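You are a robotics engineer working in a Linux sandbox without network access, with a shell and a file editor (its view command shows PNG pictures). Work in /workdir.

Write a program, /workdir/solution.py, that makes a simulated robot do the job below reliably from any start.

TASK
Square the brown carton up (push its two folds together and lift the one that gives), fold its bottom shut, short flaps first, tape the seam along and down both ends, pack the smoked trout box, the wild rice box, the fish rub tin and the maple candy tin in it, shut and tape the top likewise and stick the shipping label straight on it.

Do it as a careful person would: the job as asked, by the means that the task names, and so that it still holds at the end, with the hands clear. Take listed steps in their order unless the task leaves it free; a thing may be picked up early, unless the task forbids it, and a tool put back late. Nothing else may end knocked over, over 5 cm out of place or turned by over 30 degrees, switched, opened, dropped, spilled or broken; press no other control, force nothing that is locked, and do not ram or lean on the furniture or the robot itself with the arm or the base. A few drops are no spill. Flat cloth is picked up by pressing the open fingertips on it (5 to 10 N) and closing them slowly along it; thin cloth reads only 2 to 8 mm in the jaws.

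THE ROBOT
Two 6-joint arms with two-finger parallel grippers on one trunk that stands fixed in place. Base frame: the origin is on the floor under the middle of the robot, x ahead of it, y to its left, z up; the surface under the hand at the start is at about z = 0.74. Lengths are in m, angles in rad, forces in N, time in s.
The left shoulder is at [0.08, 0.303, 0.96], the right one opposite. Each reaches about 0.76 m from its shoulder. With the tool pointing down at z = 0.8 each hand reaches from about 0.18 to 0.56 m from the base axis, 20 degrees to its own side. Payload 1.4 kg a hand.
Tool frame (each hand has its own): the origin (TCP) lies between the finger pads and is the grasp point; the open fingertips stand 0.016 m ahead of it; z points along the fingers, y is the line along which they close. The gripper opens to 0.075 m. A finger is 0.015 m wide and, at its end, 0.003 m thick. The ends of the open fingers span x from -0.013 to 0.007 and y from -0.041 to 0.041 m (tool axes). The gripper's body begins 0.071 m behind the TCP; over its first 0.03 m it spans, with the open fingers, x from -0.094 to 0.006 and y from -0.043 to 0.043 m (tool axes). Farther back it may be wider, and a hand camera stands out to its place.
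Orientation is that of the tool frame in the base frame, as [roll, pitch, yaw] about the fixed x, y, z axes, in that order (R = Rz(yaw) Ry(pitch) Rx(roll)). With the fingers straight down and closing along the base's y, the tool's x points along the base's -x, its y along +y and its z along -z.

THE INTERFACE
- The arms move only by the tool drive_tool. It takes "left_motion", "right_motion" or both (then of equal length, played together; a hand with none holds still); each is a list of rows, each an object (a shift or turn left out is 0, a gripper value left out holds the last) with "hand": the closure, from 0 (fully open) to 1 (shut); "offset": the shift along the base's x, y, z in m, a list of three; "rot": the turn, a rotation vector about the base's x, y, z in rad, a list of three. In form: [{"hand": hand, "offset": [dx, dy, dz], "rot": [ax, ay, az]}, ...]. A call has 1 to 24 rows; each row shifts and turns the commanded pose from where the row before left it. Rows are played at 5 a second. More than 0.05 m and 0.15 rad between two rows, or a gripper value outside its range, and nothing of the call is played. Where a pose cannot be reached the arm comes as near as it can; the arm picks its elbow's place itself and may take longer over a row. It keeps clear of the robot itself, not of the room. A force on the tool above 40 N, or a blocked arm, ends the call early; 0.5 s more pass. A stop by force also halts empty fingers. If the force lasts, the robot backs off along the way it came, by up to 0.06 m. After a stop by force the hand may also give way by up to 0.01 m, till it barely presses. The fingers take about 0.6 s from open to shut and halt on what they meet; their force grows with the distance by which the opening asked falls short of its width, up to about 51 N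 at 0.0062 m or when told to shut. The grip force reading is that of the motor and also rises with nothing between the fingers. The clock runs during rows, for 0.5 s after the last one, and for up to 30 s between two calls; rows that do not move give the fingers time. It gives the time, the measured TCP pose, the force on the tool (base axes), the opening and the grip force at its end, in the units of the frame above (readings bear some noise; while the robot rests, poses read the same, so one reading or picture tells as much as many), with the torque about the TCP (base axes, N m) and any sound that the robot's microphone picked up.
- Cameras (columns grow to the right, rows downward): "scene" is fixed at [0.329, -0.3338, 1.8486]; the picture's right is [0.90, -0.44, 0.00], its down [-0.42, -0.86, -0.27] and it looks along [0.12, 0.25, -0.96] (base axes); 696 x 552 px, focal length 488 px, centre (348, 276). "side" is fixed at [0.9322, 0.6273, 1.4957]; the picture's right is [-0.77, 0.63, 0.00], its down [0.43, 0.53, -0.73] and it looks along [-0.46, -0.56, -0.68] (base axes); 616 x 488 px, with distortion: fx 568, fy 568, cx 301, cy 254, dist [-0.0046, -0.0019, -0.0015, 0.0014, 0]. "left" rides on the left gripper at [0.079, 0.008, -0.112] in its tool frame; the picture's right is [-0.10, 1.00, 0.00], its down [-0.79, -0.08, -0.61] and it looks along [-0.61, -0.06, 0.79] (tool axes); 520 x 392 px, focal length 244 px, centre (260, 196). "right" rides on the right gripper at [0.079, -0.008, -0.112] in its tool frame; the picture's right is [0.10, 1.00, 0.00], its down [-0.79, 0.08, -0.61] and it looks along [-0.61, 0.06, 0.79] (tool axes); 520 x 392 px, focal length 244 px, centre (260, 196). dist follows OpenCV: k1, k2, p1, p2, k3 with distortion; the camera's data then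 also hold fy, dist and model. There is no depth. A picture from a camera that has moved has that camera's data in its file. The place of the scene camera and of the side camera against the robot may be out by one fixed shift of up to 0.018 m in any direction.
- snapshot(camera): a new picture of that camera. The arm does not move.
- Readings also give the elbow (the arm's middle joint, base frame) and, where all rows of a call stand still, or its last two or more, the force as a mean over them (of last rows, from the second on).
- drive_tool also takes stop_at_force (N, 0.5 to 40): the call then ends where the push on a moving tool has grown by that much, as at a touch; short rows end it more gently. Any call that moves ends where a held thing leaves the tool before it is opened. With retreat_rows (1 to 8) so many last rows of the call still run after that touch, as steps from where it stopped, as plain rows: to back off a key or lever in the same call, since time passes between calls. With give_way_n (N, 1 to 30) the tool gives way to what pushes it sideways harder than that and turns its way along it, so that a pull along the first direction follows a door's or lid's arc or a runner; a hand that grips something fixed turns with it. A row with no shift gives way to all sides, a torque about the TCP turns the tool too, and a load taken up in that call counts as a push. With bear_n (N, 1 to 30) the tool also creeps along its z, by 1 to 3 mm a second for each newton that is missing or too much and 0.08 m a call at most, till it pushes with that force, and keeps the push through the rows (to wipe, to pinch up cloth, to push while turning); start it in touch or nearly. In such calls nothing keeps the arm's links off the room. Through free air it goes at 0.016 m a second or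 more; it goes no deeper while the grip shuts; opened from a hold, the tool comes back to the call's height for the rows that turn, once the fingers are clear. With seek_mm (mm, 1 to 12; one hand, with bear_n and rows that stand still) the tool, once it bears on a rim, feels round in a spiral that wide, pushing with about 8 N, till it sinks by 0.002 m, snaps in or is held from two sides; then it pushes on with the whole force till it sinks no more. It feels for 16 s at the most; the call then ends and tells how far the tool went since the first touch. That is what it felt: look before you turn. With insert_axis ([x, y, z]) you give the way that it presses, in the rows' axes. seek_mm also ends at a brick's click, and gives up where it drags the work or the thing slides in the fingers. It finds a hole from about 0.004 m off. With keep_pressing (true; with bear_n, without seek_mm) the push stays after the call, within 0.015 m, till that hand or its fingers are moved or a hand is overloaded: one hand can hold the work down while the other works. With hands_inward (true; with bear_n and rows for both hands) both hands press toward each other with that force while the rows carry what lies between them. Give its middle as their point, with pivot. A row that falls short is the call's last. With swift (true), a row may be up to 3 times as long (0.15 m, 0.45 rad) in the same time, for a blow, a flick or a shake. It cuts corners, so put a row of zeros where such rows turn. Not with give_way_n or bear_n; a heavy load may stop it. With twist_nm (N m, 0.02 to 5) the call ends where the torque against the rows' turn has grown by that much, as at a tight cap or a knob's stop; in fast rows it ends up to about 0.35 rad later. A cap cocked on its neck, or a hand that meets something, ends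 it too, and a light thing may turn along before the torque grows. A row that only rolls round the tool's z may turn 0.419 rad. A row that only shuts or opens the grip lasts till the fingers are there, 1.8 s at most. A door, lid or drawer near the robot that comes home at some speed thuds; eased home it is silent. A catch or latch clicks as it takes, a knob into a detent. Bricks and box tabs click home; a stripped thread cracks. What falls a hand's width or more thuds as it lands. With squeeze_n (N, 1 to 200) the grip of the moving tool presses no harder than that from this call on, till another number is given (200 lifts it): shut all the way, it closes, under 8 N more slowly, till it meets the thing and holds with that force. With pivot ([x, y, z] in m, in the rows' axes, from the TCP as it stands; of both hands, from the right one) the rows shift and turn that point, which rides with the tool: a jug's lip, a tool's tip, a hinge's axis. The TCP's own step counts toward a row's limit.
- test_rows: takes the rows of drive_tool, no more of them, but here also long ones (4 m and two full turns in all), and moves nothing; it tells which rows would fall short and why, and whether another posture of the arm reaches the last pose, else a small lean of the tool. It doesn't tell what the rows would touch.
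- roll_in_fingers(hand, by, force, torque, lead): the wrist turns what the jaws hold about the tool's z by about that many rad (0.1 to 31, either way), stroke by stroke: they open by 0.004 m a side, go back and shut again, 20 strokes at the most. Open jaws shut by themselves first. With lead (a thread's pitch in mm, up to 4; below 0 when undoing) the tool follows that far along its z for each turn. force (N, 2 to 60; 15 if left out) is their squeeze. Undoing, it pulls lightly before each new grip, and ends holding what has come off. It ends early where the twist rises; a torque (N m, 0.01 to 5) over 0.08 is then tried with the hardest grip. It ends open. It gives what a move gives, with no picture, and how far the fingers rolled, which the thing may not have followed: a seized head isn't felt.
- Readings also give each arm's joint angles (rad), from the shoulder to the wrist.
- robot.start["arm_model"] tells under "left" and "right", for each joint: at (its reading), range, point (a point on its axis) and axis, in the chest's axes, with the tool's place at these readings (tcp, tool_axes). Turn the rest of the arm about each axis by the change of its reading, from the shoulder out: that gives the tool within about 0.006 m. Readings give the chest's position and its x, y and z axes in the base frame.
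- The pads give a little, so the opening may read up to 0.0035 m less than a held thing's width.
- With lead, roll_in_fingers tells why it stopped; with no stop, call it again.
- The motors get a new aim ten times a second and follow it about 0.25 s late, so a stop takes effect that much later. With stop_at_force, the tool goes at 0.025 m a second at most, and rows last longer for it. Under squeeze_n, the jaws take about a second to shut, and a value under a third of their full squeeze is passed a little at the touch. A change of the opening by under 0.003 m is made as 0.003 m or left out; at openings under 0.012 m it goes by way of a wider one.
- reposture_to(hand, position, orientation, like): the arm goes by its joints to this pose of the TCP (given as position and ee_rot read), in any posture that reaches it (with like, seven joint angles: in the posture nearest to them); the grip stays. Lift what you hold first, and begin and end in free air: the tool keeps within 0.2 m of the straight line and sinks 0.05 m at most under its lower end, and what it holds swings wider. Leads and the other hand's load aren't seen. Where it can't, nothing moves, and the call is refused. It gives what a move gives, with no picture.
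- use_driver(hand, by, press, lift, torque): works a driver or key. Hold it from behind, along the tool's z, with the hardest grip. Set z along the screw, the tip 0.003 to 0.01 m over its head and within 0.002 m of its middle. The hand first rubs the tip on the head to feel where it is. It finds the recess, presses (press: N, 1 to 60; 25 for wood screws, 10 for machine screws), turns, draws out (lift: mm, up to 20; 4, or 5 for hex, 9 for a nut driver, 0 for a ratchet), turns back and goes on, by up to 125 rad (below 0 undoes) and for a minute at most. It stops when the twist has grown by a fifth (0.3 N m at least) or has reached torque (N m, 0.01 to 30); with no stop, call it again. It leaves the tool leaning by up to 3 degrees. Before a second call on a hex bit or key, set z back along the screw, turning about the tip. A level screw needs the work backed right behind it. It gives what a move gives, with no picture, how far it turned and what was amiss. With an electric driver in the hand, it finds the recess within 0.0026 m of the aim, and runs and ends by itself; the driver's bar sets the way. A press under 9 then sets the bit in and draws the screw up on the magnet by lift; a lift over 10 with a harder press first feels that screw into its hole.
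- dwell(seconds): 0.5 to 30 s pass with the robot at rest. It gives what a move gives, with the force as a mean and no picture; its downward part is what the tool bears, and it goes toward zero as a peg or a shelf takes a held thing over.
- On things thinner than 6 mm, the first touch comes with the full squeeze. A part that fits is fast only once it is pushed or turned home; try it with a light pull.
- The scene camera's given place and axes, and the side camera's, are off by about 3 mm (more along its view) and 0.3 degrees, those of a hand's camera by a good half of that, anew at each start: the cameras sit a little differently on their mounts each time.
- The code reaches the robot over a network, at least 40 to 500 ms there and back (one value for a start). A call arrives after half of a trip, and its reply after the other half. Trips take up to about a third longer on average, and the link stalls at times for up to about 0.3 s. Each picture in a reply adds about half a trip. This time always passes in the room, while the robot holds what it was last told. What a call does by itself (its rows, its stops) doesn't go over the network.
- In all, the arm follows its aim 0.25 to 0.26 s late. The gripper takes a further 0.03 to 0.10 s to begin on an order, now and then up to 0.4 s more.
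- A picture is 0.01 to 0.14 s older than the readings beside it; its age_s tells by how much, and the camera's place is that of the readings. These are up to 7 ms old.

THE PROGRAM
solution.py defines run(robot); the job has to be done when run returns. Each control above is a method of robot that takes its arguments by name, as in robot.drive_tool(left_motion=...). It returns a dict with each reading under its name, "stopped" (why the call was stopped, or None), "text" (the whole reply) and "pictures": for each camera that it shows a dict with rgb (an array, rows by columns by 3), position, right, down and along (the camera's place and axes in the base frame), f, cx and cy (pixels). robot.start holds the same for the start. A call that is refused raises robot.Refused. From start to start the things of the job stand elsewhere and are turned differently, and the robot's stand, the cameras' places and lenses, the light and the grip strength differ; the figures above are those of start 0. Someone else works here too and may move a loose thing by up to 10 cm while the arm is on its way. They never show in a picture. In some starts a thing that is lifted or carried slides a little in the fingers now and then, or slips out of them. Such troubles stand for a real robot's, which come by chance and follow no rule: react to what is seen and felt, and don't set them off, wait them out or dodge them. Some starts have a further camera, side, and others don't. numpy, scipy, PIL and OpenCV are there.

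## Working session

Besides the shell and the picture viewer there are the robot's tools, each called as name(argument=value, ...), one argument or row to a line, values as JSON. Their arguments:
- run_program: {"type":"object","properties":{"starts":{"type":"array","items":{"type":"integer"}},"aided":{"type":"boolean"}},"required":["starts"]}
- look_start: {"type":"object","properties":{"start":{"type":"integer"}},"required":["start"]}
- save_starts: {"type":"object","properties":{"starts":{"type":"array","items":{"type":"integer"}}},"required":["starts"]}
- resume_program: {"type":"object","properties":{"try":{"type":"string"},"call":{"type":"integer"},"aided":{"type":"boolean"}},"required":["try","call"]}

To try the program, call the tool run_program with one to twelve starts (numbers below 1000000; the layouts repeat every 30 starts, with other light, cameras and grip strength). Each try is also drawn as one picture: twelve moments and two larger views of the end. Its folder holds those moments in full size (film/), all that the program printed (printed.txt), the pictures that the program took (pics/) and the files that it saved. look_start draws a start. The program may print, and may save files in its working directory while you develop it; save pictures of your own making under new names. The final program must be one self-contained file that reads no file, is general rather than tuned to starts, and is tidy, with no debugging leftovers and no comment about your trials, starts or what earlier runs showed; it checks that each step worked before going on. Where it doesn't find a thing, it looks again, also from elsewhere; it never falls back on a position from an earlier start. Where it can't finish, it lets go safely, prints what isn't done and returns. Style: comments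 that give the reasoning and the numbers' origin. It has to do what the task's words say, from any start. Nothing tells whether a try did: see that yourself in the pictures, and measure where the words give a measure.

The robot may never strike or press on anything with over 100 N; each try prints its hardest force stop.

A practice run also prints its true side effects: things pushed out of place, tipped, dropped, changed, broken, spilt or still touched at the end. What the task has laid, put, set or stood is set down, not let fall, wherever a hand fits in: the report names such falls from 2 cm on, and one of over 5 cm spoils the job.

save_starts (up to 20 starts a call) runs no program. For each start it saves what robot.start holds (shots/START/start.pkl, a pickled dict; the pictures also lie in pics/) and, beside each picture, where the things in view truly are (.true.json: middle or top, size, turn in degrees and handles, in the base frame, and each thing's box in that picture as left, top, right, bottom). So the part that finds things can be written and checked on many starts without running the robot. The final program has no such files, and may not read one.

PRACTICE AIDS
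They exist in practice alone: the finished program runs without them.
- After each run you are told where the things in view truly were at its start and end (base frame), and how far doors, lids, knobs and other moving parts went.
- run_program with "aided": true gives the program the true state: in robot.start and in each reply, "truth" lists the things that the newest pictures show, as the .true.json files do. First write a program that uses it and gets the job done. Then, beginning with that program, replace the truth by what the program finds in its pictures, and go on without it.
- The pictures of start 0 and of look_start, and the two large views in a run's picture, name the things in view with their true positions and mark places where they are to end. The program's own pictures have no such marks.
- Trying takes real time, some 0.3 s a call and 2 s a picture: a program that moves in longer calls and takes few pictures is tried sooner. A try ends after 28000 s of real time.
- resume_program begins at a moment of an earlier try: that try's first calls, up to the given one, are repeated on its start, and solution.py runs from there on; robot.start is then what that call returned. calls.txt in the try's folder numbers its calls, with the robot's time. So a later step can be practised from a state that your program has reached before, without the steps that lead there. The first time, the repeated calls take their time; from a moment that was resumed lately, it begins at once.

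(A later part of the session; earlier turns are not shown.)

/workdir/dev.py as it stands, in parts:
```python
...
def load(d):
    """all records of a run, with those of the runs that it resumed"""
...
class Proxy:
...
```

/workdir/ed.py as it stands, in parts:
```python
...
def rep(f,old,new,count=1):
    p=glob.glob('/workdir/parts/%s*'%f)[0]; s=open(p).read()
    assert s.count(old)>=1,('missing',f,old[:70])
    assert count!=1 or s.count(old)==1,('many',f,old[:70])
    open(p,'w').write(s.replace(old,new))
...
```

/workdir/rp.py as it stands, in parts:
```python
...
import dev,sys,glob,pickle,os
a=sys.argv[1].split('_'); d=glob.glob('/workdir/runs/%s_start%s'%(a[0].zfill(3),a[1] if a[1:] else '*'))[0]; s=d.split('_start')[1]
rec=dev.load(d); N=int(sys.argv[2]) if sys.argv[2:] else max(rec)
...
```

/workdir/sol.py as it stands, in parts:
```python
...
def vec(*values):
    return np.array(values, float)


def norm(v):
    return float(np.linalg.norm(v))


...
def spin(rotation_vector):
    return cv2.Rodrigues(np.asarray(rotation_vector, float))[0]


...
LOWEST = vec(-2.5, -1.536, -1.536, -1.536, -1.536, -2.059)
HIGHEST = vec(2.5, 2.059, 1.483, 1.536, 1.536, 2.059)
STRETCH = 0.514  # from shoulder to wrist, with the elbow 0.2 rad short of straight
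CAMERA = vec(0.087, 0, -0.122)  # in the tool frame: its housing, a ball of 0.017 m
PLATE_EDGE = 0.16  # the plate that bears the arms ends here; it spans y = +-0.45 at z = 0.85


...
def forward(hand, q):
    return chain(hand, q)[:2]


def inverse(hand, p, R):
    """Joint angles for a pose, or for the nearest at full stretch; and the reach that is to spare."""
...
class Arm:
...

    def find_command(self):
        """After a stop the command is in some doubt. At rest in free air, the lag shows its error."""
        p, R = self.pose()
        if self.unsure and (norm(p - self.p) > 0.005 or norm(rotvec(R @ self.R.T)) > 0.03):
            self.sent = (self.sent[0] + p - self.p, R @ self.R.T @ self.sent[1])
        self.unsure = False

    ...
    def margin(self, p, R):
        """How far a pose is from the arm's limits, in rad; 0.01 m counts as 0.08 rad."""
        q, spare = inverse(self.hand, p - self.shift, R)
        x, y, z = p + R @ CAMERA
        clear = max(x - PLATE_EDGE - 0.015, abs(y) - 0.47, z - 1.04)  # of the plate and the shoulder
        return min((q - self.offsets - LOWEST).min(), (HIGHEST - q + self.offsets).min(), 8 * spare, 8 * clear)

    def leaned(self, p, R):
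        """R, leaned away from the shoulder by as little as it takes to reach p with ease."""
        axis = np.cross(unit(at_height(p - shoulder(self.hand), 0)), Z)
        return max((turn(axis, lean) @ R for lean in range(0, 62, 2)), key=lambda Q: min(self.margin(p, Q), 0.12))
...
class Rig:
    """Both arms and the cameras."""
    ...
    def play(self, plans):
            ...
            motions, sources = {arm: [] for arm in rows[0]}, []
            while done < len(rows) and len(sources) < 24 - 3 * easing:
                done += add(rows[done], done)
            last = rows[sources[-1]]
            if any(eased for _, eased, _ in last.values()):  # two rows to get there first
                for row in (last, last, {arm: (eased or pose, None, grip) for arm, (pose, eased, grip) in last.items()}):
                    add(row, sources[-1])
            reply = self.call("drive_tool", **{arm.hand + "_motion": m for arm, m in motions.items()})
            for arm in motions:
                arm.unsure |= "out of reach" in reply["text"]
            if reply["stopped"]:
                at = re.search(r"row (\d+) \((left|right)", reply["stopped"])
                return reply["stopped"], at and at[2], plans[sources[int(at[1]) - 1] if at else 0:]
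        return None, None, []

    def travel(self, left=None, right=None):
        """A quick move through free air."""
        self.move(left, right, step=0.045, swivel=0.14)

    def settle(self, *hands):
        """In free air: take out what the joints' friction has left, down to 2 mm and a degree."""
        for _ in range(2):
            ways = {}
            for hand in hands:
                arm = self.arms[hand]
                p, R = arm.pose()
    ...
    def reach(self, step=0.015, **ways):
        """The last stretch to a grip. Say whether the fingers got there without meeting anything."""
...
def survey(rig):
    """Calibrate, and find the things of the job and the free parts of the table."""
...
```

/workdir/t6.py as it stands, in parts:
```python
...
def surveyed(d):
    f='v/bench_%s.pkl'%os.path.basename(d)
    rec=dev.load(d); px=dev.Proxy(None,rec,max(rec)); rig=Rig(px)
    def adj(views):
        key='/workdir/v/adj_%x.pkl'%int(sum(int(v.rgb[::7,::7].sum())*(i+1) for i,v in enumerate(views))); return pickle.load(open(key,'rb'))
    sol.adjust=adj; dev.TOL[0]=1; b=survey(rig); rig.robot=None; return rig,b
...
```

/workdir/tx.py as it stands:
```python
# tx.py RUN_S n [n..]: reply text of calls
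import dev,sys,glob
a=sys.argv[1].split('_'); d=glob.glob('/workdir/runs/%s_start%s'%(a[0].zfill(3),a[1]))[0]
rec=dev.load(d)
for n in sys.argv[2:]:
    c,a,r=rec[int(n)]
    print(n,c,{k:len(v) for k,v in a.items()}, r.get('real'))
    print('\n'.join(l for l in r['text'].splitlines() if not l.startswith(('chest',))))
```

```bash
cd /workdir && cat parts/85_pack*; ./lg 106_49 325 384 | cut -c1-210; ./py tx.py 106_49 340 | cut -c1-300 | grep -v right
```

```text
# ---------------------------------------------------------------- turning over and packing

def turn_over(rig, bench):
    """Clamp the end walls between the hands, lift, and roll the left wrist by half a turn.

    The left hand's two fingertips drive the carton; the right's shut tips are its other bearing.
    """
    def clamp(place, height, roll, push=0.0, gap=0.0):
        box = Box(place, height)
        axis = turn(box.across, 3) @ box.along
        left_R = turn(axis, roll) @ frame(-axis, -Z)
        right_R = level(place.heading + 82, 22, 80)
        half = HALF_L + CARD + gap
        return {"left": Way(tip_at(box.origin + axis * half, left_R), left_R, closure(0.045), -axis * push),
                "right": Way(tip_at(box.origin - axis * half, right_R, 0.002), right_R, 1, axis * push)}

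    # The lower fingertip is just on the wall. Lifted to `high`, the flaps swing clear of the table.
    held, high = RIM_UPSIDE_DOWN - WALL + 0.034, 0.905
    for _ in range(3):
        rig.park(*SIDE)
        start = see_shut(rig, bench.carton, RIM_UPSIDE_DOWN + CARD)
        above = clamp(start, held + 0.1, -90, gap=0.04)
        rig.travel(**{hand: arm.swing(arm.raised(*above[hand][:3])) for hand, arm in rig.arms.items()})
        rig.move(**clamp(start, held, -90, gap=0.025))
        rig.settle(*SIDE)
        if still_there(rig, shut(RIM_UPSIDE_DOWN), start):
            break
        rig.move(**{hand: arm.rise(0.98) for hand, arm in rig.arms.items()})
    else:
        raise Failed("the carton does not stay put")
    rig.move(**together(clamp(start, held, -90), clamp(start, held, -90, 8)), step=0.01)
    rig.move(**clamp(start, high, -90, 8), step=0.015)
    for f in (0.25, 0.5, 0.75, 1):
        place = Place(start.p + (TURNED_AT.p - start.p) * f, start.heading + (TURNED_AT.heading - start.heading) * f)
        rig.move(**clamp(place, high, -90 + 180 * f, 8), swivel=0.1)
    low = TABLE + RIM_UPSIDE_DOWN + CARD - held
    rig.move(**clamp(TURNED_AT, low + 0.015, 90, 8), step=0.015)
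    rig.move(**clamp(TURNED_AT, low - 0.008, 90, 8), step=0.008)
    rig.move(**together(clamp(TURNED_AT, low - 0.004, 90), clamp(TURNED_AT, low, 90, gap=0.03)), step=0.012)
    rig.move(**{hand: arm.rise(1.0) for hand, arm in rig.arms.items()})
    bench.carton = TURNED_AT


# Across, along, the TCP's height, the tool's yaw against the carton, and its roll. The right short
# flap will be folded deep inside, so that end stays empty. The boxes lie across the middle, rice on
# trout, and the tins stand at the left end, where the hand leans away from the long walls.
PLACES_INSIDE = {TROUT: (-0.042, 0, 0.804, 0, 0), RICE: (-0.04, 0, 0.816, 0, 0),
                 FISH_RUB: (-0.035, 0.066, 0.802, -90, -10), MAPLE: (0.035, 0.066, 0.802, -90, 10)}


def put_inside(rig, bench, good):
    """Say whether the good was still in the hand to be put in."""
    arm = rig.left
    across, along, height, yaw, roll = PLACES_INSIDE[good]
    for _ in range(3):
        box = Box(bench.carton, RIM_UPRIGHT)
        p, R = at_height(box.at(across, along), height), down(box.heading + yaw, 0, roll)
        # Carried level, as it was taken, so that its far end clears the flaps.
        over = arm.raised(at_height(p, 0.98), down(box.heading + yaw, PACKING_HOLDS[good][0], roll))
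        rig.move(left=[arm.rise(0.98), over], step=0.04, swivel=0.14)
        if still_there(rig, standing(RIM_UPRIGHT, (0,) * 4), bench.carton):
            break
        rig.park("left")
        bench.carton, _ = see_open(rig, bench.carton, RIM_UPRIGHT)
    else:
        raise Failed("the carton does not stay put")
    rig.settle("left")
    if not has_good(rig, good):
        let_go(rig, "left", 0.075)
        return False
    rig.move(left=[arm.raised(at_height(p, 0.92), R), arm.raised(at_height(p, 0.87), R)], step=0.02)
    rig.settle("left")
    rig.move(left=[Way(p + Z * 0.02, R), Way(p, R)], step=0.012)
    let_go(rig, "left", good.width + 0.013)
    rig.move(left=[arm.raised(at_height(p, 0.88), R), over])
    return True


def is_packed(rig, bench, good, released):
    """A good that was let go in the carton may be hidden there; one that slipped has to be seen in it."""
    rig.park("left")
    seen = spot_good(rig.look(), good, bench.gun)
    return footprint(put(shut(TABLE), bench.carton))[tuple(cells(seen.p))] if seen else released


def pack(rig, bench):
    carry_by_flaps(rig, bench, RIM_UPRIGHT, PACK_AT)
    rig.move(left=Way(grip=0.5), right=Way(grip=0.5))
    rig.move(**{hand: arm.rise(1.0) for hand, arm in rig.arms.items()})
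    rig.park(*SIDE)
    for good in GOODS:
        for _ in range(4):
            set_goods_aside(rig, bench, GRID[..., 1] - GOODS_FROM_Y + 0.05)
            bench.carton, _ = see_open(rig, bench.carton, RIM_UPRIGHT)
            hold = best_hold(rig.left, bench, good, bench.goods[good], True)
            released = take_good(rig, bench, good, hold) and put_inside(rig, bench, good)
            if is_packed(rig, bench, good, released):
                del bench.goods[good]
                break
        else:
            raise Failed(f"the {good.name} could not be packed")


325 carry_by_flaps:1588 L[-3,0,-1 r2 w2.6] R[1,-3,-2 r2 w2.7] c 400,18,793 h0.3 t90 w92 B[90 92 - -] 
326 carry_by_flaps:1589 L[-2,0,0 r2 w2.6] R[1,-3,0 r2 w2.7] c 400,18,793 h0.0 t90 w92 B[90 92 - -] 
329 pack:2081 L[2,0,1 r1 w37.6] R[-2,4,0 r2 w37.7] c 400,18,792 h0.8 t90 w92 
330 pack:2082 L[1,2,-3 r1 w37.6] R[-3,2,-5 r2 w37.7] 
331 pack:2083 L[-1,1,0 r0 w37.6] R[2,-3,-2 r1 w37.7] 
332 = spot_good 411,521 h0.0 smoke T 416,521,754 y180 t0
332 = spot_good 356,424 h-8.6 wild T 359,424,758 y171 t0
332 = spot_good 304,341 h4.1 fish T 307,342,759 y-88 t0
332 = spot_good 498,334 h11.2 maple T 502,335,759 y-58 t0
333 = fit_carton (397,19 h1.3 (1.72 -3.12 0.469 0.469 -2.75) 0.943) T 
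334 take_good:1279 L[-1,1,0 r1 w74.6] | 416,521,754 y180 t0 | 359,424,758 y171 t0 | 307,342,759 y-88 t0 | 502,335,759 y-58 t0 
335 = share still_there 0.023
335 = still_there True 
336 reach:408 L[-1,2,0 r0 w74.6] 
338 take_good:1283 L[0,0,-1 r0 w51.3] | 416,521,754 y180 t0 | 359,424,758 y171 t0 | 307,342,759 y-88 t0 | 502,335,759 y-58 t0 
339 take_good:1287 L[-2,-1,-5 r1 w51.3] | 398,519,856 y179 t1 | 359,424,758 y171 t0 | 307,342,759 y-88 t0 | 502,335,759 y-58 t0 
341 put_inside:2053 L[-1,-2,0 r0] c 400,18,792 h0.8 t90 w92 | 360,520,800 y78 t90 | 359,424,758 y171 t0 | 307,342,759 y-88 t0 | 502,335,759 y-58 t0 
342 = share still_there 0.005
342 = still_there True 
344 put_inside:2062 L[0,1,-1 r0] 
345 put_inside:2062 L[-1,2,-3 r1 w75.0] 
346 is_packed:2074 L[-2,-1,-3 r1 w75.0] 
347 = spot_good None smoke T 360,520,800 y78 t90
347 = is_packed False 
348 = spot_good None smoke T 360,520,800 y78 t90
349 find:936 L[0,-2,-3 r1 w75.0] 
350 = spot_good 385,543 h52.9 left smoke T 360,520,800 y78 t90
351 find:938 L[-3,-2,-3 r1 w75.0] 
351 = spot_good 356,424 h-9.0 wild T 359,424,758 y171 t0
351 = spot_good 304,341 h0.8 fish T 307,342,759 y-88 t0
351 = spot_good 498,334 h15.4 maple T 502,335,759 y-58 t0
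352 = fit_carton (397,19 h1.3 (1.41 -3.12 0.156 0.312 -3) 0.942) T 
353 take_good:1279 L[-2,-1,-2 r1 w75.0] | 360,520,800 y78 t90 | 359,424,758 y171 t0 | 307,342,759 y-88 t0 | 502,335,759 y-58 t0 
356 = share still_there 0.140
356 = still_there False 
357 take_good:1291 L[-1,-2,-3 r1 w75.0] 
358 is_packed:2074 L[-2,-3,-2 r1 w75.0] 
359 = spot_good None smoke T 360,520,800 y78 t90
359 = is_packed False 
360 = spot_good None smoke T 360,520,800 y78 t90
361 find:936 L[-1,-2,-2 r1 w75.0] 
362 = spot_good 389,542 h43.9 left smoke T 360,520,800 y78 t90
363 find:938 L[-3,-3,-3 r1 w75.0] 
363 = spot_good 356,423 h-8.6 wild T 359,424,758 y171 t0
363 = spot_good 304,341 h-3.0 fish T 307,342,759 y-88 t0
363 = spot_good 498,334 h7.9 maple T 502,335,759 y-58 t0
364 = fit_carton (397,19 h1.3 (1.41 -3.12 0.156 0.312 -3) 0.943) T 
365 take_good:1279 L[-3,-1,-1 r1 w75.0] | 360,520,800 y78 t90 | 359,424,758 y171 t0 | 307,342,759 y-88 t0 | 502,335,759 y-58 t0 
367 = still_there True 
368 reach:408 L[-2,-2,24 r0 w75.0] 
369 take_good:1291 L[-3,-2,-4 r1 w75.0] | 360,520,800 y-11 t90 | 359,424,758 y171 t0 | 307,342,759 y-88 t0 | 502,335,759 y-58 t0 
370 is_packed:2074 L[-3,-2,-1 r1 w75.0] 
371 = spot_good None smoke T 360,520,800 y-11 t90
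371 = is_packed False 
372 = spot_good None smoke T 360,520,800 y-11 t90
373 find:936 L[-1,-2,-2 r1 w75.0] 
374 = spot_good 390,541 h45.0 left smoke T 360,520,800 y-11 t90
375 find:938 L[-3,-2,-3 r1 w75.0] 
375 = spot_good 356,424 h-9.0 wild T 359,424,758 y171 t0
375 = spot_good 304,341 h-2.2 fish T 307,342,759 y-88 t0
375 = spot_good 498,334 h3.4 maple T 502,335,759 y-58 t0
376 = fit_carton (397,19 h1.3 (1.41 -3.12 0.156 0.312 -3) 0.943) T 
377 take_good:1279 L[-2,-1,-2 r1 w75.0] | 360,520,800 y-11 t90 | 359,424,758 y171 t0 | 307,342,759 y-88 t0 | 502,335,759 y-58 t0 
378 = still_there True 
379 reach:408 L[-4,-2,24 r0 w75.0] 
380 take_good:1291 L[-4,-2,-4 r1 w75.0] | 361,520,800 y168 t90 | 359,424,758 y171 t0 | 307,342,759 y-88 t0 | 502,335,759 y-58 t0 
381 is_packed:2074 L[-2,-3,-3 r1 w75.0] 
382 = spot_good None smoke T 361,520,800 y168 t90
382 = is_packed False 
== 382 FAILED the smoked trout box could not be packed @pack:2094
340 drive_tool {'left_motion': 16} 340
time: 670.4
left_position: [0.3553, 0.5098, 0.9867]
left_ee_rot: [-3.133, 0.408, 3.123]
left_contact_force: [-0.1, -0.5, -0.9]
left_wrist_torque: [-0.02, 0.01, 0.01]
left_grip_width: 0.0
left_grasp_force: 27.5
left_joint angles: [-0.665, 0.182, 0.0, 1.6, 1.042, 1.309, -0.644]
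left_elbow: [0.1129, 0.3419, 1.2201]
left joints allow a turn about the tool's z of: [1.396, -2.793]
stopped in row 4 (left hand): the held thing left the tool; the commanded pose is now the measured one
```

View /workdir/runs/106_start49/film.png

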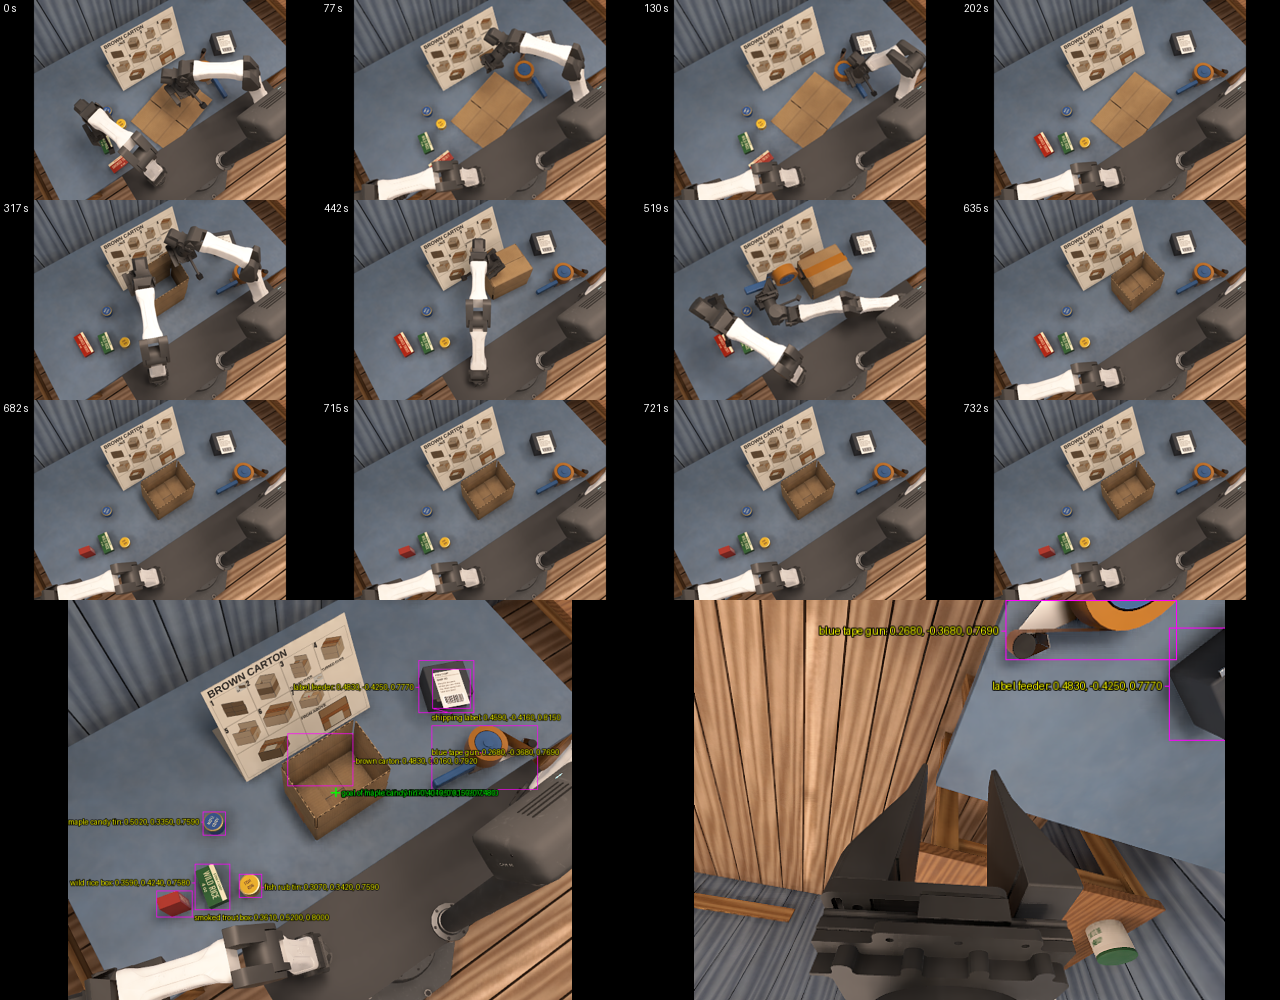

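```bash
cd /workdir && cat > t27.py <<'E'
import sys,glob,re,dev,numpy as np,pickle
from sol import *
tot=0
for d in sorted(glob.glob('runs/*_start*')):
    if int(d[5:8])<88 or not glob.glob(d+'/rec.pkl'): continue
    R={};par=False
    with open(d+'/rec.pkl','rb') as f:
        while True:
            try: x=pickle.load(f)
            except Exception: break
            if x[0]!='parent': x[3].pop('pictures',None); R[x[0]]=x[1:]
            else: par=True
    tot+=not par
    L=open(d+'/log.txt').read().splitlines()
    for n,(c,a,r) in R.items():
        if c=='drive_tool' and r['stopped'] and 'held thing' in r['stopped']:
            w=next((l for l in L if l.split()[0].isdigit() and int(l.split()[0])>=n and ':' in l.split()[2]),'? ? ?').split()[2]
            if 'flap' in w: continue
            h='left' if '(left' in r['stopped'] else 'right'
            def T(k):
                for m in range(k,k+12):
                    if m in R and 'truth' in R[m][2]: return {t['name']:t for t in R[m][2]['truth']}
                return {}
            t=T(n+1); o=''
            for nm,x in t.items():
                if (h=='left' and ('tin' in nm or 'box' in nm)) or (h=='right' and 'gun' in nm):
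                    if x['tilt']>3 or h=='right': o+=' %s t%d z%.3f'%(nm[:9],x['tilt'],x['centre'][2])
            print(d[5:],n,w,h,r['stopped'][11:18],'z%.3f'%r[h+'_position'][2],o)
print(tot)
E
./py t27.py; grep -n "GOODS\b\|^Good\|^TROUT\|^RICE\|^FISH\|^MAPLE" parts/40*; sed -n '/^def shape_of/,/^def spot_gun/p' parts/40*
```

```text
088_start10 458 take_gun:1155 right row 7 ( z0.875 
088_start8 95 take_good:1221 left row 5 ( z0.856 
089_start14 347 take_good:1221 left row 5 ( z0.864 
089_start19 335 take_good:1221 left row 5 ( z0.879 
095_start10 597 take_gun:1164 right row 8 ( z0.911  blue tape t0 z0.769
095_start15 262 use_gun:1819 right row 21  z1.121 
096_start17 98 take_good:1246 left row 5 ( z0.857 
096_start7 91 set_down:1200* left row 1 ( z0.810 
099_start22 468 take_gun:1191 right row 4 ( z0.848 
099_start25 501 take_gun:1191 right row 5 ( z0.870 
099_start28 443 take_good:1261 left row 5 ( z0.876 
101_start10 498 take_gun:1194 right row 10  z0.946 
101_start14 104 set_down:1217 left row 11  z0.817 
101_start14 120 take_good:1264 left row 5 ( z0.863 
101_start16 235 take_gun:1194 right row 7 ( z0.902  blue tape t0 z0.769
101_start19 71 set_down:1217 left row 9 ( z0.813 
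101_start5 94 take_good:1264 left row 6 ( z0.865 
101_start5 262 take_gun:1194 right row 8 ( z0.906  blue tape t0 z0.769
106_start35 389 take_good:1287 left row 6 ( z0.880 
106_start37 81 take_good:1287 left row 6 ( z0.871 
106_start41 66 take_good:1287 left row 6 ( z0.868 
106_start49 340 put_inside:2053 left row 4 ( z0.987  smoked tr t90 z0.800
78
5:Good = namedtuple("Good", "name colour length width height")
6:TROUT = Good("smoked trout box", "red", 0.12, 0.052, 0.028)
7:RICE = Good("wild rice box", "green", 0.10, 0.05, 0.036)
8:FISH_RUB = Good("fish rub tin", "yellow", 0.053, 0.053, 0.039)
9:MAPLE = Good("maple candy tin", "blue", 0.053, 0.053, 0.039)
10:GOODS = (TROUT, RICE, FISH_RUB, MAPLE)
def shape_of(good):
    """A shape is a list of convex solids, each given by its corners."""
    if is_tin(good):
        return [drum(good.width / 2, 0, good.height)]
    return [block(good.length / 2, good.width / 2, 0, good.height)]


GUN_SHAPE = [block(0.066, 0.012, 0.016, 0.042) + X * 0.005, drum(0.055, 0.005, 0.053) + ROLL]
LABEL_SHAPE = [block(0.057, 0.038, LABEL_HEIGHT - TABLE, LABEL_HEIGHT - TABLE)]
FEEDER_PLAN = LABEL_SHAPE + [block(0.06, 0.062, 0, 0) + X * 0.026]
FLAT_SHAPE = [block(*FLAT_HALF, 0.001, 0.01)]


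def placed(shape, x, y, heading):
    R = turn(Z, heading)
    return [solid @ R.T + (x, y, TABLE) for solid in shape]


def put(shape, place):
    return placed(shape, *place.p[:2], place.heading)


def outline(view, solids):
    """The solids' picture: a window of the view, and how much of each pixel in it they cover."""
    pixels = [np.clip(view.project(solid), -2000, 2000) for solid in solids]
    size = view.rgb.shape[1::-1]
    low = np.clip(np.vstack(pixels).min(0) - 1, 0, np.subtract(size, 1)).astype(int)
    high = np.clip(np.vstack(pixels).max(0) + 3, low + 1, size).astype(int)
    mask = np.zeros((high - low)[::-1], np.uint8)
    for corners in pixels:
        cv2.fillConvexPoly(mask, cv2.convexHull(((corners - low) * 16).astype(np.int32)), 255, cv2.LINE_AA, 4)
    return np.s_[low[1]:high[1], low[0]:high[0]], mask * np.float32(1 / 255)


def covered(view, image, solids):
    window, mask = outline(view, solids)
    return float((image[window] * mask).sum())


def share(view, image, solids):
    """The mean of an image over the solids, counting what is outside the view as nothing."""
    whole = max(cv2.contourArea(cv2.convexHull(view.project(solid).astype(np.float32))) for solid in solids)
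    return covered(view, image, solids) / max(outline(view, solids)[1].sum(), whole, 1)


def climb(score, start, steps, halvings=5):
    """Pattern search for a maximum, in ever smaller steps."""
    best, value = np.array(start, float), score(start)
    for size in 0.5 ** np.arange(halvings):
        for _ in range(30):
            before = value
            for step in np.vstack([np.diag(steps), -np.diag(steps)]) * size:
                trial = score(best + step)
                if trial > value:
                    best, value = best + step, trial
            if value == before:
                break
    return best, value


def fit_shape(view, evidence, shape, seed, headings):
    """The place near seed where the shape covers most evidence, tried from several headings."""
    evidence = cv2.GaussianBlur(evidence.astype(np.float32), (0, 0), 1.0)

    def score(pose):
        return covered(view, evidence, placed(shape, *pose))

    starts = sorted(((*seed(heading)[:2], heading) for heading in headings), key=score)[-2:]
    (x, y, heading), _ = max((climb(score, start, (0.008, 0.008, 6)) for start in starts), key=lambda r: r[1])
    return Place(vec(x, y, TABLE), heading)


def blobs(view, mask, z, least, gap=0.012):
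    """The middles at height z of a mask's patches on the table, largest first. least is in m2."""
    pixel = norm(view.p - view.on_plane(view.centre, z)) / view.f
    near = cv2.dilate(mask.astype(np.uint8), np.ones((int(gap / pixel) + 1,) * 2, np.uint8))
    count, labels = cv2.connectedComponents(near)
    points = view.on_plane(np.c_[columns, rows], z)
    inside = (np.abs(points[:, 0] - 0.5) < 0.33) & (np.abs(points[:, 1]) < 0.8)
    points, labels = points[inside], labels[rows, columns][inside]
    areas = np.bincount(labels, (np.linalg.norm(points - view.p, axis=1) / view.f) ** 2, count)
    return [points[labels == k].mean(0) for k in np.argsort(-areas) if areas[k] > least]


def spot_good(view, good, gun):
    colours = Colours(view)
    own = getattr(colours, good.colour)
    # The print and the lid's rim count a little; what belongs to other things counts against.
    evidence = np.where(own, 1, np.where(colours.table | colours.brown, -1, np.where(colours.dark, 0, 0.6)))
    shape = shape_of(good)
    for middle in blobs(view, own, TABLE + good.height * 0.8, 0.0003)[:5]:
        place = fit_shape(view, evidence, shape, lambda _: middle, [0] if is_tin(good) else range(0, 180, 15))
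        solids = put(shape, place)
        if (share(view, own, solids) > 0.15 and share(view, evidence, solids) > 0.5
                and not (good is MAPLE and belongs_to_gun(view, colours, place, gun))):
            return place
    return None


def belongs_to_gun(view, colours, place, gun):
    """The gun is as blue as the maple tin. But its hub lies in the roll, and its handle is longer."""
    tin, = shape_of(MAPLE)
    inner, outer = put([tin], place), put([tin * (1.7, 1.7, 1)], place)
    local = turn(Z, -gun.heading) @ (place.p - gun.p)
    return (norm(local - ROLL) < 0.06 or abs(local[0]) < 0.08 and abs(local[1]) < 0.025
            or share(view, colours.orange, outer) > 0.12
            or covered(view, colours.blue, outer) > 1.3 * covered(view, colours.blue, inner))


def spot_gun(view):
```

```bash
cd /workdir && cat parts/40_vision* | sed -n 1,215p; sed -n '/^def lookout_over/,$p' parts/45*
```

```text
# ---------------------------------------------------------------- finding things

# Where a thing is: its reference point on the table and its heading.
Place = namedtuple("Place", "p heading")
Good = namedtuple("Good", "name colour length width height")
TROUT = Good("smoked trout box", "red", 0.12, 0.052, 0.028)
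RICE = Good("wild rice box", "green", 0.10, 0.05, 0.036)
FISH_RUB = Good("fish rub tin", "yellow", 0.053, 0.053, 0.039)
MAPLE = Good("maple candy tin", "blue", 0.053, 0.053, 0.039)
GOODS = (TROUT, RICE, FISH_RUB, MAPLE)

# The carton: half its length and width, the height of its walls, the depth of its flaps.
HALF_L, HALF_W, WALL, FLAP = 0.11, 0.08, 0.101, 0.08
FLAT_HALF = (WALL / 2 + FLAP, HALF_L + HALF_W)

# The gun lying on its side, from its handle's middle, with x towards the roller.
GUN_AXIS = TABLE + 0.029
ROLL, ROLLER = vec(0.131, 0.027, 0), vec(0.238, -0.033, 0)
LABEL_HEIGHT = TABLE + 0.075


def log_colours(view, blur=1.0):
    """Logarithms turn a change of light into a mere offset. The 8 calms the grain in the dark."""
    return np.log(cv2.GaussianBlur(view.rgb.astype(np.float32), (0, 0), blur) + 8)


class Colours:
    """A view's colours against the blue table's, which takes out the cast and the exposure."""

    def __init__(self, view):
        logs = log_colours(view, 0.7)
        x, y = np.meshgrid(np.linspace(0.33, 0.75, 40), np.linspace(-0.62, 0.62, 100))
        table = sample(logs, view.project(np.stack([x, y, 0 * x + TABLE], -1))).reshape(-1, 3)
        table = table[(table[:, 2] - table[:, 0] > 0.1) & (table[:, 0] > math.log(50))]
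        logs -= np.median(table, 0) if len(table) else np.median(logs, (0, 1))
        warm, light = logs[..., 0] - logs[..., 2], logs.mean(-1)
        green = logs[..., 1] - (logs[..., 0] + logs[..., 2]) / 2
        self.light = light
        # Each bound lies between the two colours that it parts. Grey is at a warmth of 0.25.
        table = (np.abs(warm) < 0.13) & (np.abs(green) < 0.06) & (np.abs(light + 0.15) < 0.45)
        # White print on blue blends to the table's colour, but only in thin lines.
        self.table = cv2.morphologyEx(table.astype(np.uint8), cv2.MORPH_OPEN, np.ones((5, 5), np.uint8)) > 0
        # Glare pales a colour but leaves its hue: red is at 5 degrees, the tape roll 30, the
        # carton 33, yellow 45, green 123 and blue -142. The table has a fullness of 0.22.
        r, g, b = np.moveaxis(np.exp(logs + vec(-0.125, 0, 0.125)), -1, 0)
        hue = np.degrees(np.arctan2(math.sqrt(3) * (g - b), 2 * r - g - b))
        full = 1 - np.minimum(np.minimum(r, g), b) / np.maximum(np.maximum(r, g), b)
        self.blue = (np.abs(hue + 142) < 20) & (full > 0.33)
        self.red = (np.abs(hue) < 17) & (full > 0.35)
        self.green = (np.abs(hue - 120) < 45) & (full > 0.12) & (light > -1.1)
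        self.yellow = (np.abs(hue - 50) < 10) & (full > 0.5)
        self.tan = (np.abs(hue - 30) < 10) & (full > 0.28)
        self.orange = self.tan & (full > 0.56)
        self.brown = self.tan & ~self.orange
        self.white = (light > 0.33) & (warm < 0.48)
        self.dark = (light < -0.1) & (warm > 0.1) & (warm < 0.5) & (np.abs(green) < 0.08)


def sample(image, pixels):
    pixels = pixels.astype(np.float32)
    return cv2.remap(image.astype(np.float32), pixels[..., 0], pixels[..., 1], cv2.INTER_LINEAR)


def block(half_x, half_y, bottom, top):
    return np.array(list(itertools.product((-half_x, half_x), (-half_y, half_y), (bottom, top))))


def drum(radius, bottom, top):
    return np.array([at_height(ahead(a) * radius, z) for a in range(0, 360, 24) for z in (bottom, top)])


def is_tin(good):
    return good.length == good.width


def shape_of(good):
    """A shape is a list of convex solids, each given by its corners."""
    if is_tin(good):
        return [drum(good.width / 2, 0, good.height)]
    return [block(good.length / 2, good.width / 2, 0, good.height)]


GUN_SHAPE = [block(0.066, 0.012, 0.016, 0.042) + X * 0.005, drum(0.055, 0.005, 0.053) + ROLL]
LABEL_SHAPE = [block(0.057, 0.038, LABEL_HEIGHT - TABLE, LABEL_HEIGHT - TABLE)]
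FEEDER_PLAN = LABEL_SHAPE + [block(0.06, 0.062, 0, 0) + X * 0.026]
FLAT_SHAPE = [block(*FLAT_HALF, 0.001, 0.01)]


def placed(shape, x, y, heading):
    R = turn(Z, heading)
    return [solid @ R.T + (x, y, TABLE) for solid in shape]


def put(shape, place):
    return placed(shape, *place.p[:2], place.heading)


def outline(view, solids):
    """The solids' picture: a window of the view, and how much of each pixel in it they cover."""
    pixels = [np.clip(view.project(solid), -2000, 2000) for solid in solids]
    size = view.rgb.shape[1::-1]
    low = np.clip(np.vstack(pixels).min(0) - 1, 0, np.subtract(size, 1)).astype(int)
    high = np.clip(np.vstack(pixels).max(0) + 3, low + 1, size).astype(int)
    mask = np.zeros((high - low)[::-1], np.uint8)
    for corners in pixels:
        cv2.fillConvexPoly(mask, cv2.convexHull(((corners - low) * 16).astype(np.int32)), 255, cv2.LINE_AA, 4)
    return np.s_[low[1]:high[1], low[0]:high[0]], mask * np.float32(1 / 255)


def covered(view, image, solids):
    window, mask = outline(view, solids)
    return float((image[window] * mask).sum())


def share(view, image, solids):
    """The mean of an image over the solids, counting what is outside the view as nothing."""
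    whole = max(cv2.contourArea(cv2.convexHull(view.project(solid).astype(np.float32))) for solid in solids)
    return covered(view, image, solids) / max(outline(view, solids)[1].sum(), whole, 1)


def climb(score, start, steps, halvings=5):
    """Pattern search for a maximum, in ever smaller steps."""
    best, value = np.array(start, float), score(start)
    for size in 0.5 ** np.arange(halvings):
        for _ in range(30):
            before = value
            for step in np.vstack([np.diag(steps), -np.diag(steps)]) * size:
                trial = score(best + step)
                if trial > value:
                    best, value = best + step, trial
            if value == before:
                break
    return best, value


def fit_shape(view, evidence, shape, seed, headings):
    """The place near seed where the shape covers most evidence, tried from several headings."""
    evidence = cv2.GaussianBlur(evidence.astype(np.float32), (0, 0), 1.0)

    def score(pose):
        return covered(view, evidence, placed(shape, *pose))

    starts = sorted(((*seed(heading)[:2], heading) for heading in headings), key=score)[-2:]
    (x, y, heading), _ = max((climb(score, start, (0.008, 0.008, 6)) for start in starts), key=lambda r: r[1])
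    return Place(vec(x, y, TABLE), heading)


def blobs(view, mask, z, least, gap=0.012):
    """The middles at height z of a mask's patches on the table, largest first. least is in m2."""
    pixel = norm(view.p - view.on_plane(view.centre, z)) / view.f
    near = cv2.dilate(mask.astype(np.uint8), np.ones((int(gap / pixel) + 1,) * 2, np.uint8))
    count, labels = cv2.connectedComponents(near)
    points = view.on_plane(np.c_[columns, rows], z)
    inside = (np.abs(points[:, 0] - 0.5) < 0.33) & (np.abs(points[:, 1]) < 0.8)
    points, labels = points[inside], labels[rows, columns][inside]
    areas = np.bincount(labels, (np.linalg.norm(points - view.p, axis=1) / view.f) ** 2, count)
    return [points[labels == k].mean(0) for k in np.argsort(-areas) if areas[k] > least]


def spot_good(view, good, gun):
    colours = Colours(view)
    own = getattr(colours, good.colour)
    # The print and the lid's rim count a little; what belongs to other things counts against.
    evidence = np.where(own, 1, np.where(colours.table | colours.brown, -1, np.where(colours.dark, 0, 0.6)))
    shape = shape_of(good)
    for middle in blobs(view, own, TABLE + good.height * 0.8, 0.0003)[:5]:
        place = fit_shape(view, evidence, shape, lambda _: middle, [0] if is_tin(good) else range(0, 180, 15))
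        solids = put(shape, place)
        if (share(view, own, solids) > 0.15 and share(view, evidence, solids) > 0.5
                and not (good is MAPLE and belongs_to_gun(view, colours, place, gun))):
            return place
    return None


def belongs_to_gun(view, colours, place, gun):
    """The gun is as blue as the maple tin. But its hub lies in the roll, and its handle is longer."""
    tin, = shape_of(MAPLE)
    inner, outer = put([tin], place), put([tin * (1.7, 1.7, 1)], place)
    local = turn(Z, -gun.heading) @ (place.p - gun.p)
    return (norm(local - ROLL) < 0.06 or abs(local[0]) < 0.08 and abs(local[1]) < 0.025
            or share(view, colours.orange, outer) > 0.12
            or covered(view, colours.blue, outer) > 1.3 * covered(view, colours.blue, inner))


def spot_gun(view):
    """By the blue hub in its roll of tape, and the blue handle beside that."""
    colours = Colours(view)
    evidence = np.where(colours.orange | colours.blue, 1, np.where(colours.table, -1, np.where(colours.brown, 0, 0.3)))
    fits = []
    for middle in blobs(view, colours.blue, TABLE + 0.055, 0.0008, gap=0.002)[:5]:
        if share(view, colours.tan, placed([drum(0.052, 0.053, 0.053)], *middle[:2], 0)) > 0.2:
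            place = fit_shape(view, evidence, GUN_SHAPE, lambda h: middle - turn(Z, h) @ ROLL, range(-180, 180, 6))
            handle, roll, hub = put(GUN_SHAPE + [drum(0.028, 0.055, 0.055) + ROLL], place)
            if (share(view, colours.blue, [handle]) > 0.15 and share(view, colours.table, [handle]) < 0.25
                    and share(view, colours.tan | colours.blue, [roll]) > 0.6 and share(view, colours.blue, [hub]) > 0.3):
                fits.append((share(view, evidence, [roll]), place))
    return max(fits, key=lambda fit: fit[0])[1] if fits else None


def spot_label(view):
    """Its heading points along it away from the robot: the end that stands out is the near one."""
    colours = Colours(view)
    for middle in blobs(view, colours.white, LABEL_HEIGHT, 0.003, gap=0.004)[:6]:
        # Close the print, which is thinner than 12 mm.
        size = int(0.012 * view.f / norm(middle - view.p)) // 2 * 2 + 1
        paper = cv2.morphologyEx(colours.white.astype(np.uint8), cv2.MORPH_CLOSE, np.ones((size, size), np.uint8))
        place = fit_shape(view, paper * 2.0 - 1, LABEL_SHAPE, lambda _: middle, range(-90, 90, 15))
        inner, outer = (put([LABEL_SHAPE[0] * (k, k, 1)], place) for k in (1, 1.4))
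        # It is the one white patch of just its size that has the black feeder around it.
        if (share(view, paper, inner) > 0.85 and covered(view, paper, outer) < 1.12 * covered(view, paper, inner)
                and share(view, colours.dark, outer) > 0.12):
            return Place(place.p, wrap(place.heading, 180))
    return None

def lookout_over(hand, p):
    """A pose, above all that stands on the table, from which the hand's camera sees p."""
    out = at_height(p - shoulder(hand), 0)
    reach = np.clip(norm(out) - 0.08, 0.2, 0.36)
    pitch = math.degrees(math.atan2(norm(out) - reach, 1.0 - TABLE))
    return Way(at_height(shoulder(hand) + unit(out) * reach, 1.0), down(heading_of(out), pitch), 0)


def find(rig, what, spot, hand, near=(), view=None):
    """Look from above; failing that, with the hand's camera, where it was and over its side."""
    found = spot(view or rig.look())
    others = [vec(x, y * SIDE[hand], TABLE) for x, y in ((0.45, 0.45), (0.3, 0.35), (0.6, 0.3), (0.35, 0.6))]
    for p in [*near, *others]:
        if not found:
            rig.travel(**{hand: rig.arms[hand].swing(lookout_over(hand, p)) + [Way(), Way()]})
            found = spot(rig.look(hand))
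    rig.park(hand)
    if not found:
        raise Failed(f"the {what} is nowhere to be seen")
    return found


def still_there(rig, shape, place, camera="scene"):
    """Whatever hides part of a thing, bare table shows in its outline only if it was moved.

    Glare can look like table, so a place at which the thing was then found again is trusted.
    """
    if any(norm(place.p - p) < 0.006 for p in rig.doubted):
        return True
    view = rig.look(camera)
    if share(view, Colours(view).table, put(shape, place)) < 0.12:
        return True
    rig.doubted.append(place.p)
    return False
```

```bash
cd /workdir && cat > t26.py <<'E'
import pickle,numpy as np
from sol import *
P=pickle.load(open('poses.pkl','rb'))
rows=[]
def gap(c):  # distance from the plate's front top edge / top
    return math.hypot(max(c[0]-.157,0),max(c[2]-.86,0),max(abs(c[1])-.45,0))
for d,n,h,q,p,rpy,body in P:
    R=spin(Z*rpy[2])@spin(Y*rpy[1])@spin(X*rpy[0]); c=vec(*p)+R@vec(-.044,0,-.085)
    rows.append((gap(c),d,n,h,body,c.round(3),np.round(R[:,1],2),np.round(R[:,2],2),(vec(*p)+R@CAMERA).round(3)))
seen={}
for r in sorted(rows,key=lambda r:r[0]):
    k=(r[1],r[4])
    if k in seen: continue
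    seen[k]=1; print('%.3f'%r[0],*r[1:8])
    if len(seen)>22: break
print()
seen={}
for r in sorted(rows,key=lambda r:gap(r[8])):
    k=(r[1],r[4])
    if k in seen: continue
    seen[k]=1; print('%.3f'%gap(r[8]),*r[1:5],r[8])
    if len(seen)>6: break
E
./py t26.py; grep -h "gun_stand" runs/1*/log.txt runs/099*/log.txt | cut -c1-60 | awk '{print $4,$5}' | sort | uniq -c | sort -k2 | head -50
```

```text
0.044 106_start46 366 right False [ 0.196 -0.365  0.881] [-0.96  0.15 -0.22] [ 0.2  -0.1  -0.97]
0.052 095_start13 56 right False [ 0.203 -0.254  0.884] [0.94 0.02 0.35] [ 0.35 -0.09 -0.93]
0.060 095_start13 60 right True [ 0.214 -0.246  0.878] [0.98 0.02 0.19] [ 0.19 -0.11 -0.98]
0.061 106_start46 280 right True [ 0.216 -0.382  0.878] [-0.97  0.08 -0.22] [ 0.2  -0.15 -0.97]
0.065 099_start22 599 right False [ 0.222 -0.394  0.859] [ 1.    0.02 -0.  ] [-0.   -0.22 -0.98]
0.065 089_start22 445 right False [ 0.222 -0.294  0.853] [-1.   -0.03 -0.02] [ 0.02 -0.01 -1.  ]
0.069 106_start49 86 left False [0.226 0.455 0.847] [-0.99 -0.09 -0.07] [ 0.08 -0.03 -1.  ]
0.073 099_start25 513 right False [ 0.23  -0.323  0.857] [ 0.96  0.29 -0.  ] [ 0.06 -0.19 -0.98]
0.076 089_start19 298 left False [0.233 0.397 0.859] [-1.   -0.07 -0.05] [ 0.04  0.16 -0.99]
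0.076 089_start16 475 right False [ 0.233 -0.298  0.851] [-1.    0.08 -0.04] [ 0.04  0.   -1.  ]
0.079 101_start19 375 left False [0.236 0.379 0.861] [-1.   -0.08 -0.05] [ 0.03  0.26 -0.96]
0.081 096_start11 598 right False [ 0.238 -0.332  0.864] [-0.91 -0.24 -0.35] [ 0.39 -0.12 -0.91]
0.081 101_start1 579 right False [ 0.237 -0.283  0.872] [-0.83 -0.47 -0.29] [ 0.35 -0.04 -0.94]
0.081 100_start17 567 right False [ 0.238 -0.217  0.847] [-0.9  -0.44 -0.01] [ 0.01 -0.01 -1.  ]
0.083 095_start1 325 right False [ 0.239 -0.284  0.873] [-0.84 -0.47 -0.26] [ 0.31 -0.03 -0.95]
0.085 088_start23 215 right False [ 0.242 -0.2    0.855] [-0.99 -0.14 -0.07] [ 0.06  0.05 -1.  ]
0.085 096_start9 301 right False [ 0.242 -0.191  0.847] [-0.78 -0.62 -0.01] [ 0.01  0.01 -1.  ]
0.085 099_start27 504 right False [ 0.231 -0.29   0.902] [-0.76 -0.49 -0.42] [ 0.52 -0.08 -0.85]
0.086 106_start39 552 right False [ 0.24  -0.227  0.882] [-0.78 -0.62 -0.03] [ 0.03 -0.   -1.  ]
0.086 106_start41 654 right False [ 0.243 -0.331  0.869] [-0.91 -0.24 -0.34] [ 0.38 -0.12 -0.92]
0.087 095_start6 491 right False [ 0.244 -0.267  0.85 ] [-0.97 -0.22  0.05] [-0.04 -0.02 -1.  ]
0.087 101_start16 852 right False [ 0.216 -0.48   0.916] [ 0.63 -0.06  0.77] [ 0.77 -0.03 -0.63]
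0.088 093_start23 279 right False [ 0.245 -0.198  0.853] [-0.99 -0.13 -0.07] [ 0.06  0.05 -1.  ]

0.025 101_start12 354 left True [0.181 0.224 0.868]
0.025 101_start12 357 left False [0.181 0.224 0.868]
0.027 095_start15 316 left False [0.184 0.433 0.859]
0.028 099_start15 317 left False [0.185 0.435 0.86 ]
0.028 106_start39 55 right False [ 0.185 -0.152  0.865]
0.030 106_start38 117 left False [0.186 0.45  0.866]
0.031 096_start9 621 right False [ 0.187 -0.125  0.866]
```

```bash
cd /workdir && cat ed.py && cat > e_a.py <<'E'
from ed import *
rep('10','''CAMERA = vec(0.087, 0, -0.122)  # in the tool frame: its housing, a ball of 0.017 m
PLATE_EDGE = 0.16  # the plate that bears the arms ends here; it spans y = +-0.45 at z = 0.85
''','''CAMERA = vec(0.087, 0, -0.122)  # in the tool frame: its housing, a cube of 0.034 m
GRIPPER = vec(-0.044, 0, -0.085)  # the middle of its body, 0.06 m from the ends of the open jaws
PLATE_EDGE = 0.16  # the plate that bears the arms ends here; it spans y = +-0.45 at z = 0.85
''')
rep('20','''        q, spare = inverse(self.hand, p - self.shift, R)
        x, y, z = p + R @ CAMERA
        clear = max(x - PLATE_EDGE - 0.015, abs(y) - 0.47, z - 1.04)  # of the plate and the shoulder
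        return min((q - self.offsets - LOWEST).min(), (HIGHEST - q + self.offsets).min(), 8 * spare, 8 * clear)
''','''        q, spare = inverse(self.hand, p - self.shift, R)
        q = q - self.offsets
        p, R = forward(self.hand, q)  # the robot keeps clear of its plate and shoulder by its readings
        for part, radius, over in ((CAMERA, 0.017, 1.04), (GRIPPER, 0.057, 0.91)):
            x, y, z = p + R @ part
            spare = min(spare, max(x - PLATE_EDGE - radius, abs(y) - 0.453 - radius, z - over))
        return min((q - LOWEST).min(), (HIGHEST - q).min(), 8 * spare)
''')
rep('20','''    def find_command(self):
''','''    def take_back(self, steps, metres=math.inf, radians=math.inf):
        """Take the last rows out of the command, or so much of them."""
        for step in steps[::-1]:
            shift, twist = (v * min(1, most / max(norm(v), 1e-9))
                            for v, most in ((vec(*step["offset"]), metres), (vec(*step["rot"]), radians)))
            self.sent = (self.sent[0] - shift, spin(-twist) @ self.sent[1])
            metres, radians = metres - norm(shift), radians - norm(twist)

    def find_command(self):
''')
rep('20','''            for arm in motions:
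                arm.unsure |= "out of reach" in reply["text"]
            if reply["stopped"]:
                at = re.search(r"row (\\d+) \\((left|right)", reply["stopped"])
                return reply["stopped"], at and at[2], plans[sources[int(at[1]) - 1] if at else 0:]
        return None, None, []
''','''            if reply["stopped"]:
                at = re.search(r"row (\\d+) \\((left|right)", reply["stopped"])
                return reply["stopped"], at and at[2], plans[sources[int(at[1]) - 1] if at else 0:]
            short = re.search(r"(left|right) hand out of reach.*?row (\\d+).*short by ([\\d.]+) m and ([\\d.]+)",
                              reply["text"])
            if short:  # that row was the call's last, and the command went no farther than the arm
                culprit, played = self.arms[short[1]], int(short[2])
                for arm, motion in motions.items():
                    arm.take_back(motion[played:])
                culprit.take_back(motions[culprit][:played], float(short[3]), float(short[4]))
                culprit.unsure, done = True, sources[played - 1] + 1
        if any(norm(p - arm.sent[0]) > 0.06 for arm, ((p, _), _, _) in rows[-1].items()):
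            return "its goal is out of reach", None, []
        return None, None, []
''')
E
./py e_a.py && ./mk && cat rp.py | head -40; cat > t28.py <<'E'
# replay survey; compare gun stands and holds under the present code
import sys,dev,sol,pickle,os
from sol import *
dev.TOL[0]=9
for k in sys.argv[1:]:
    d='runs/%s_start%s'%tuple(k.split('_')); rec=dev.load(d)
    px=dev.Proxy(None,rec,max(rec))
    try:
        rig=Rig(px); bench=survey(rig)
    except BaseException as e: print(k,'survey',repr(e)); continue
    pickle.dump((rig.arms,bench),open('v/bench_%s.pkl'%k,'wb'))
E
ls runs | grep -E "^(095|096|099|101|106)" | sed 's/_start/ /' | awk '{l=$2%30; r[l]=$1"_"$2} END{for(l in r) print r[l]}' | sort > l.txt; wc -l l.txt; (./py t28.py $(head -15 l.txt) &  ./py t28.py $(tail -n +16 l.txt); wait); ls v/bench* | wc -l
```

```text
# edit helper: rep('file prefix', old, new)
import glob
def rep(f,old,new,count=1):
    p=glob.glob('/workdir/parts/%s*'%f)[0]; s=open(p).read()
    assert s.count(old)>=1,('missing',f,old[:70])
    assert count!=1 or s.count(old)==1,('many',f,old[:70])
    open(p,'w').write(s.replace(old,new))
def between(f,a,b,new):
    """replace from the start of a up to the start of b"""
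    p=glob.glob('/workdir/parts/%s*'%f)[0]; s=open(p).read(); i=s.index(a); j=s.index(b,i) if b else len(s)
    open(p,'w').write(s[:i]+new+s[j:])
# rp.py RUN[_startS] [N]: replay offline with the current sol.py up to the first changed call (or N); prepares resume/S.pkl; log in v/rp.log
import dev,sys,glob,pickle,os
a=sys.argv[1].split('_'); d=glob.glob('/workdir/runs/%s_start%s'%(a[0].zfill(3),a[1] if a[1:] else '*'))[0]; s=d.split('_start')[1]
rec=dev.load(d); N=int(sys.argv[2]) if sys.argv[2:] else max(rec)
if sys.argv[3:]: dev.TOL[0]=float(sys.argv[3])
dev.LOG[0]='/workdir/v/rp%s.log'%s; open(dev.LOG[0],'w'); ck='/workdir/resume/ck%s.pkl'%s
if os.path.exists(ck): os.remove(ck)
px=dev.Proxy(None,rec,N)
try: dev.go(px,save=ck); print('program ended at',px.n)
except dev.Diverged:
    import traceback; print('stops in',' '.join('%s:%d'%(f.name,f.lineno) for f in traceback.extract_tb(sys.exc_info()[2]) if f.filename.endswith('sol.py')))
pickle.dump((d,px.n,ck if os.path.exists(ck) else None),open('/workdir/resume/%s.pkl'%s,'wb')); print(os.path.basename(d),'n',px.n,'of',max(rec),'-> resume call',rec[px.n][2].get('real',px.n))
30 l.txt
30
```

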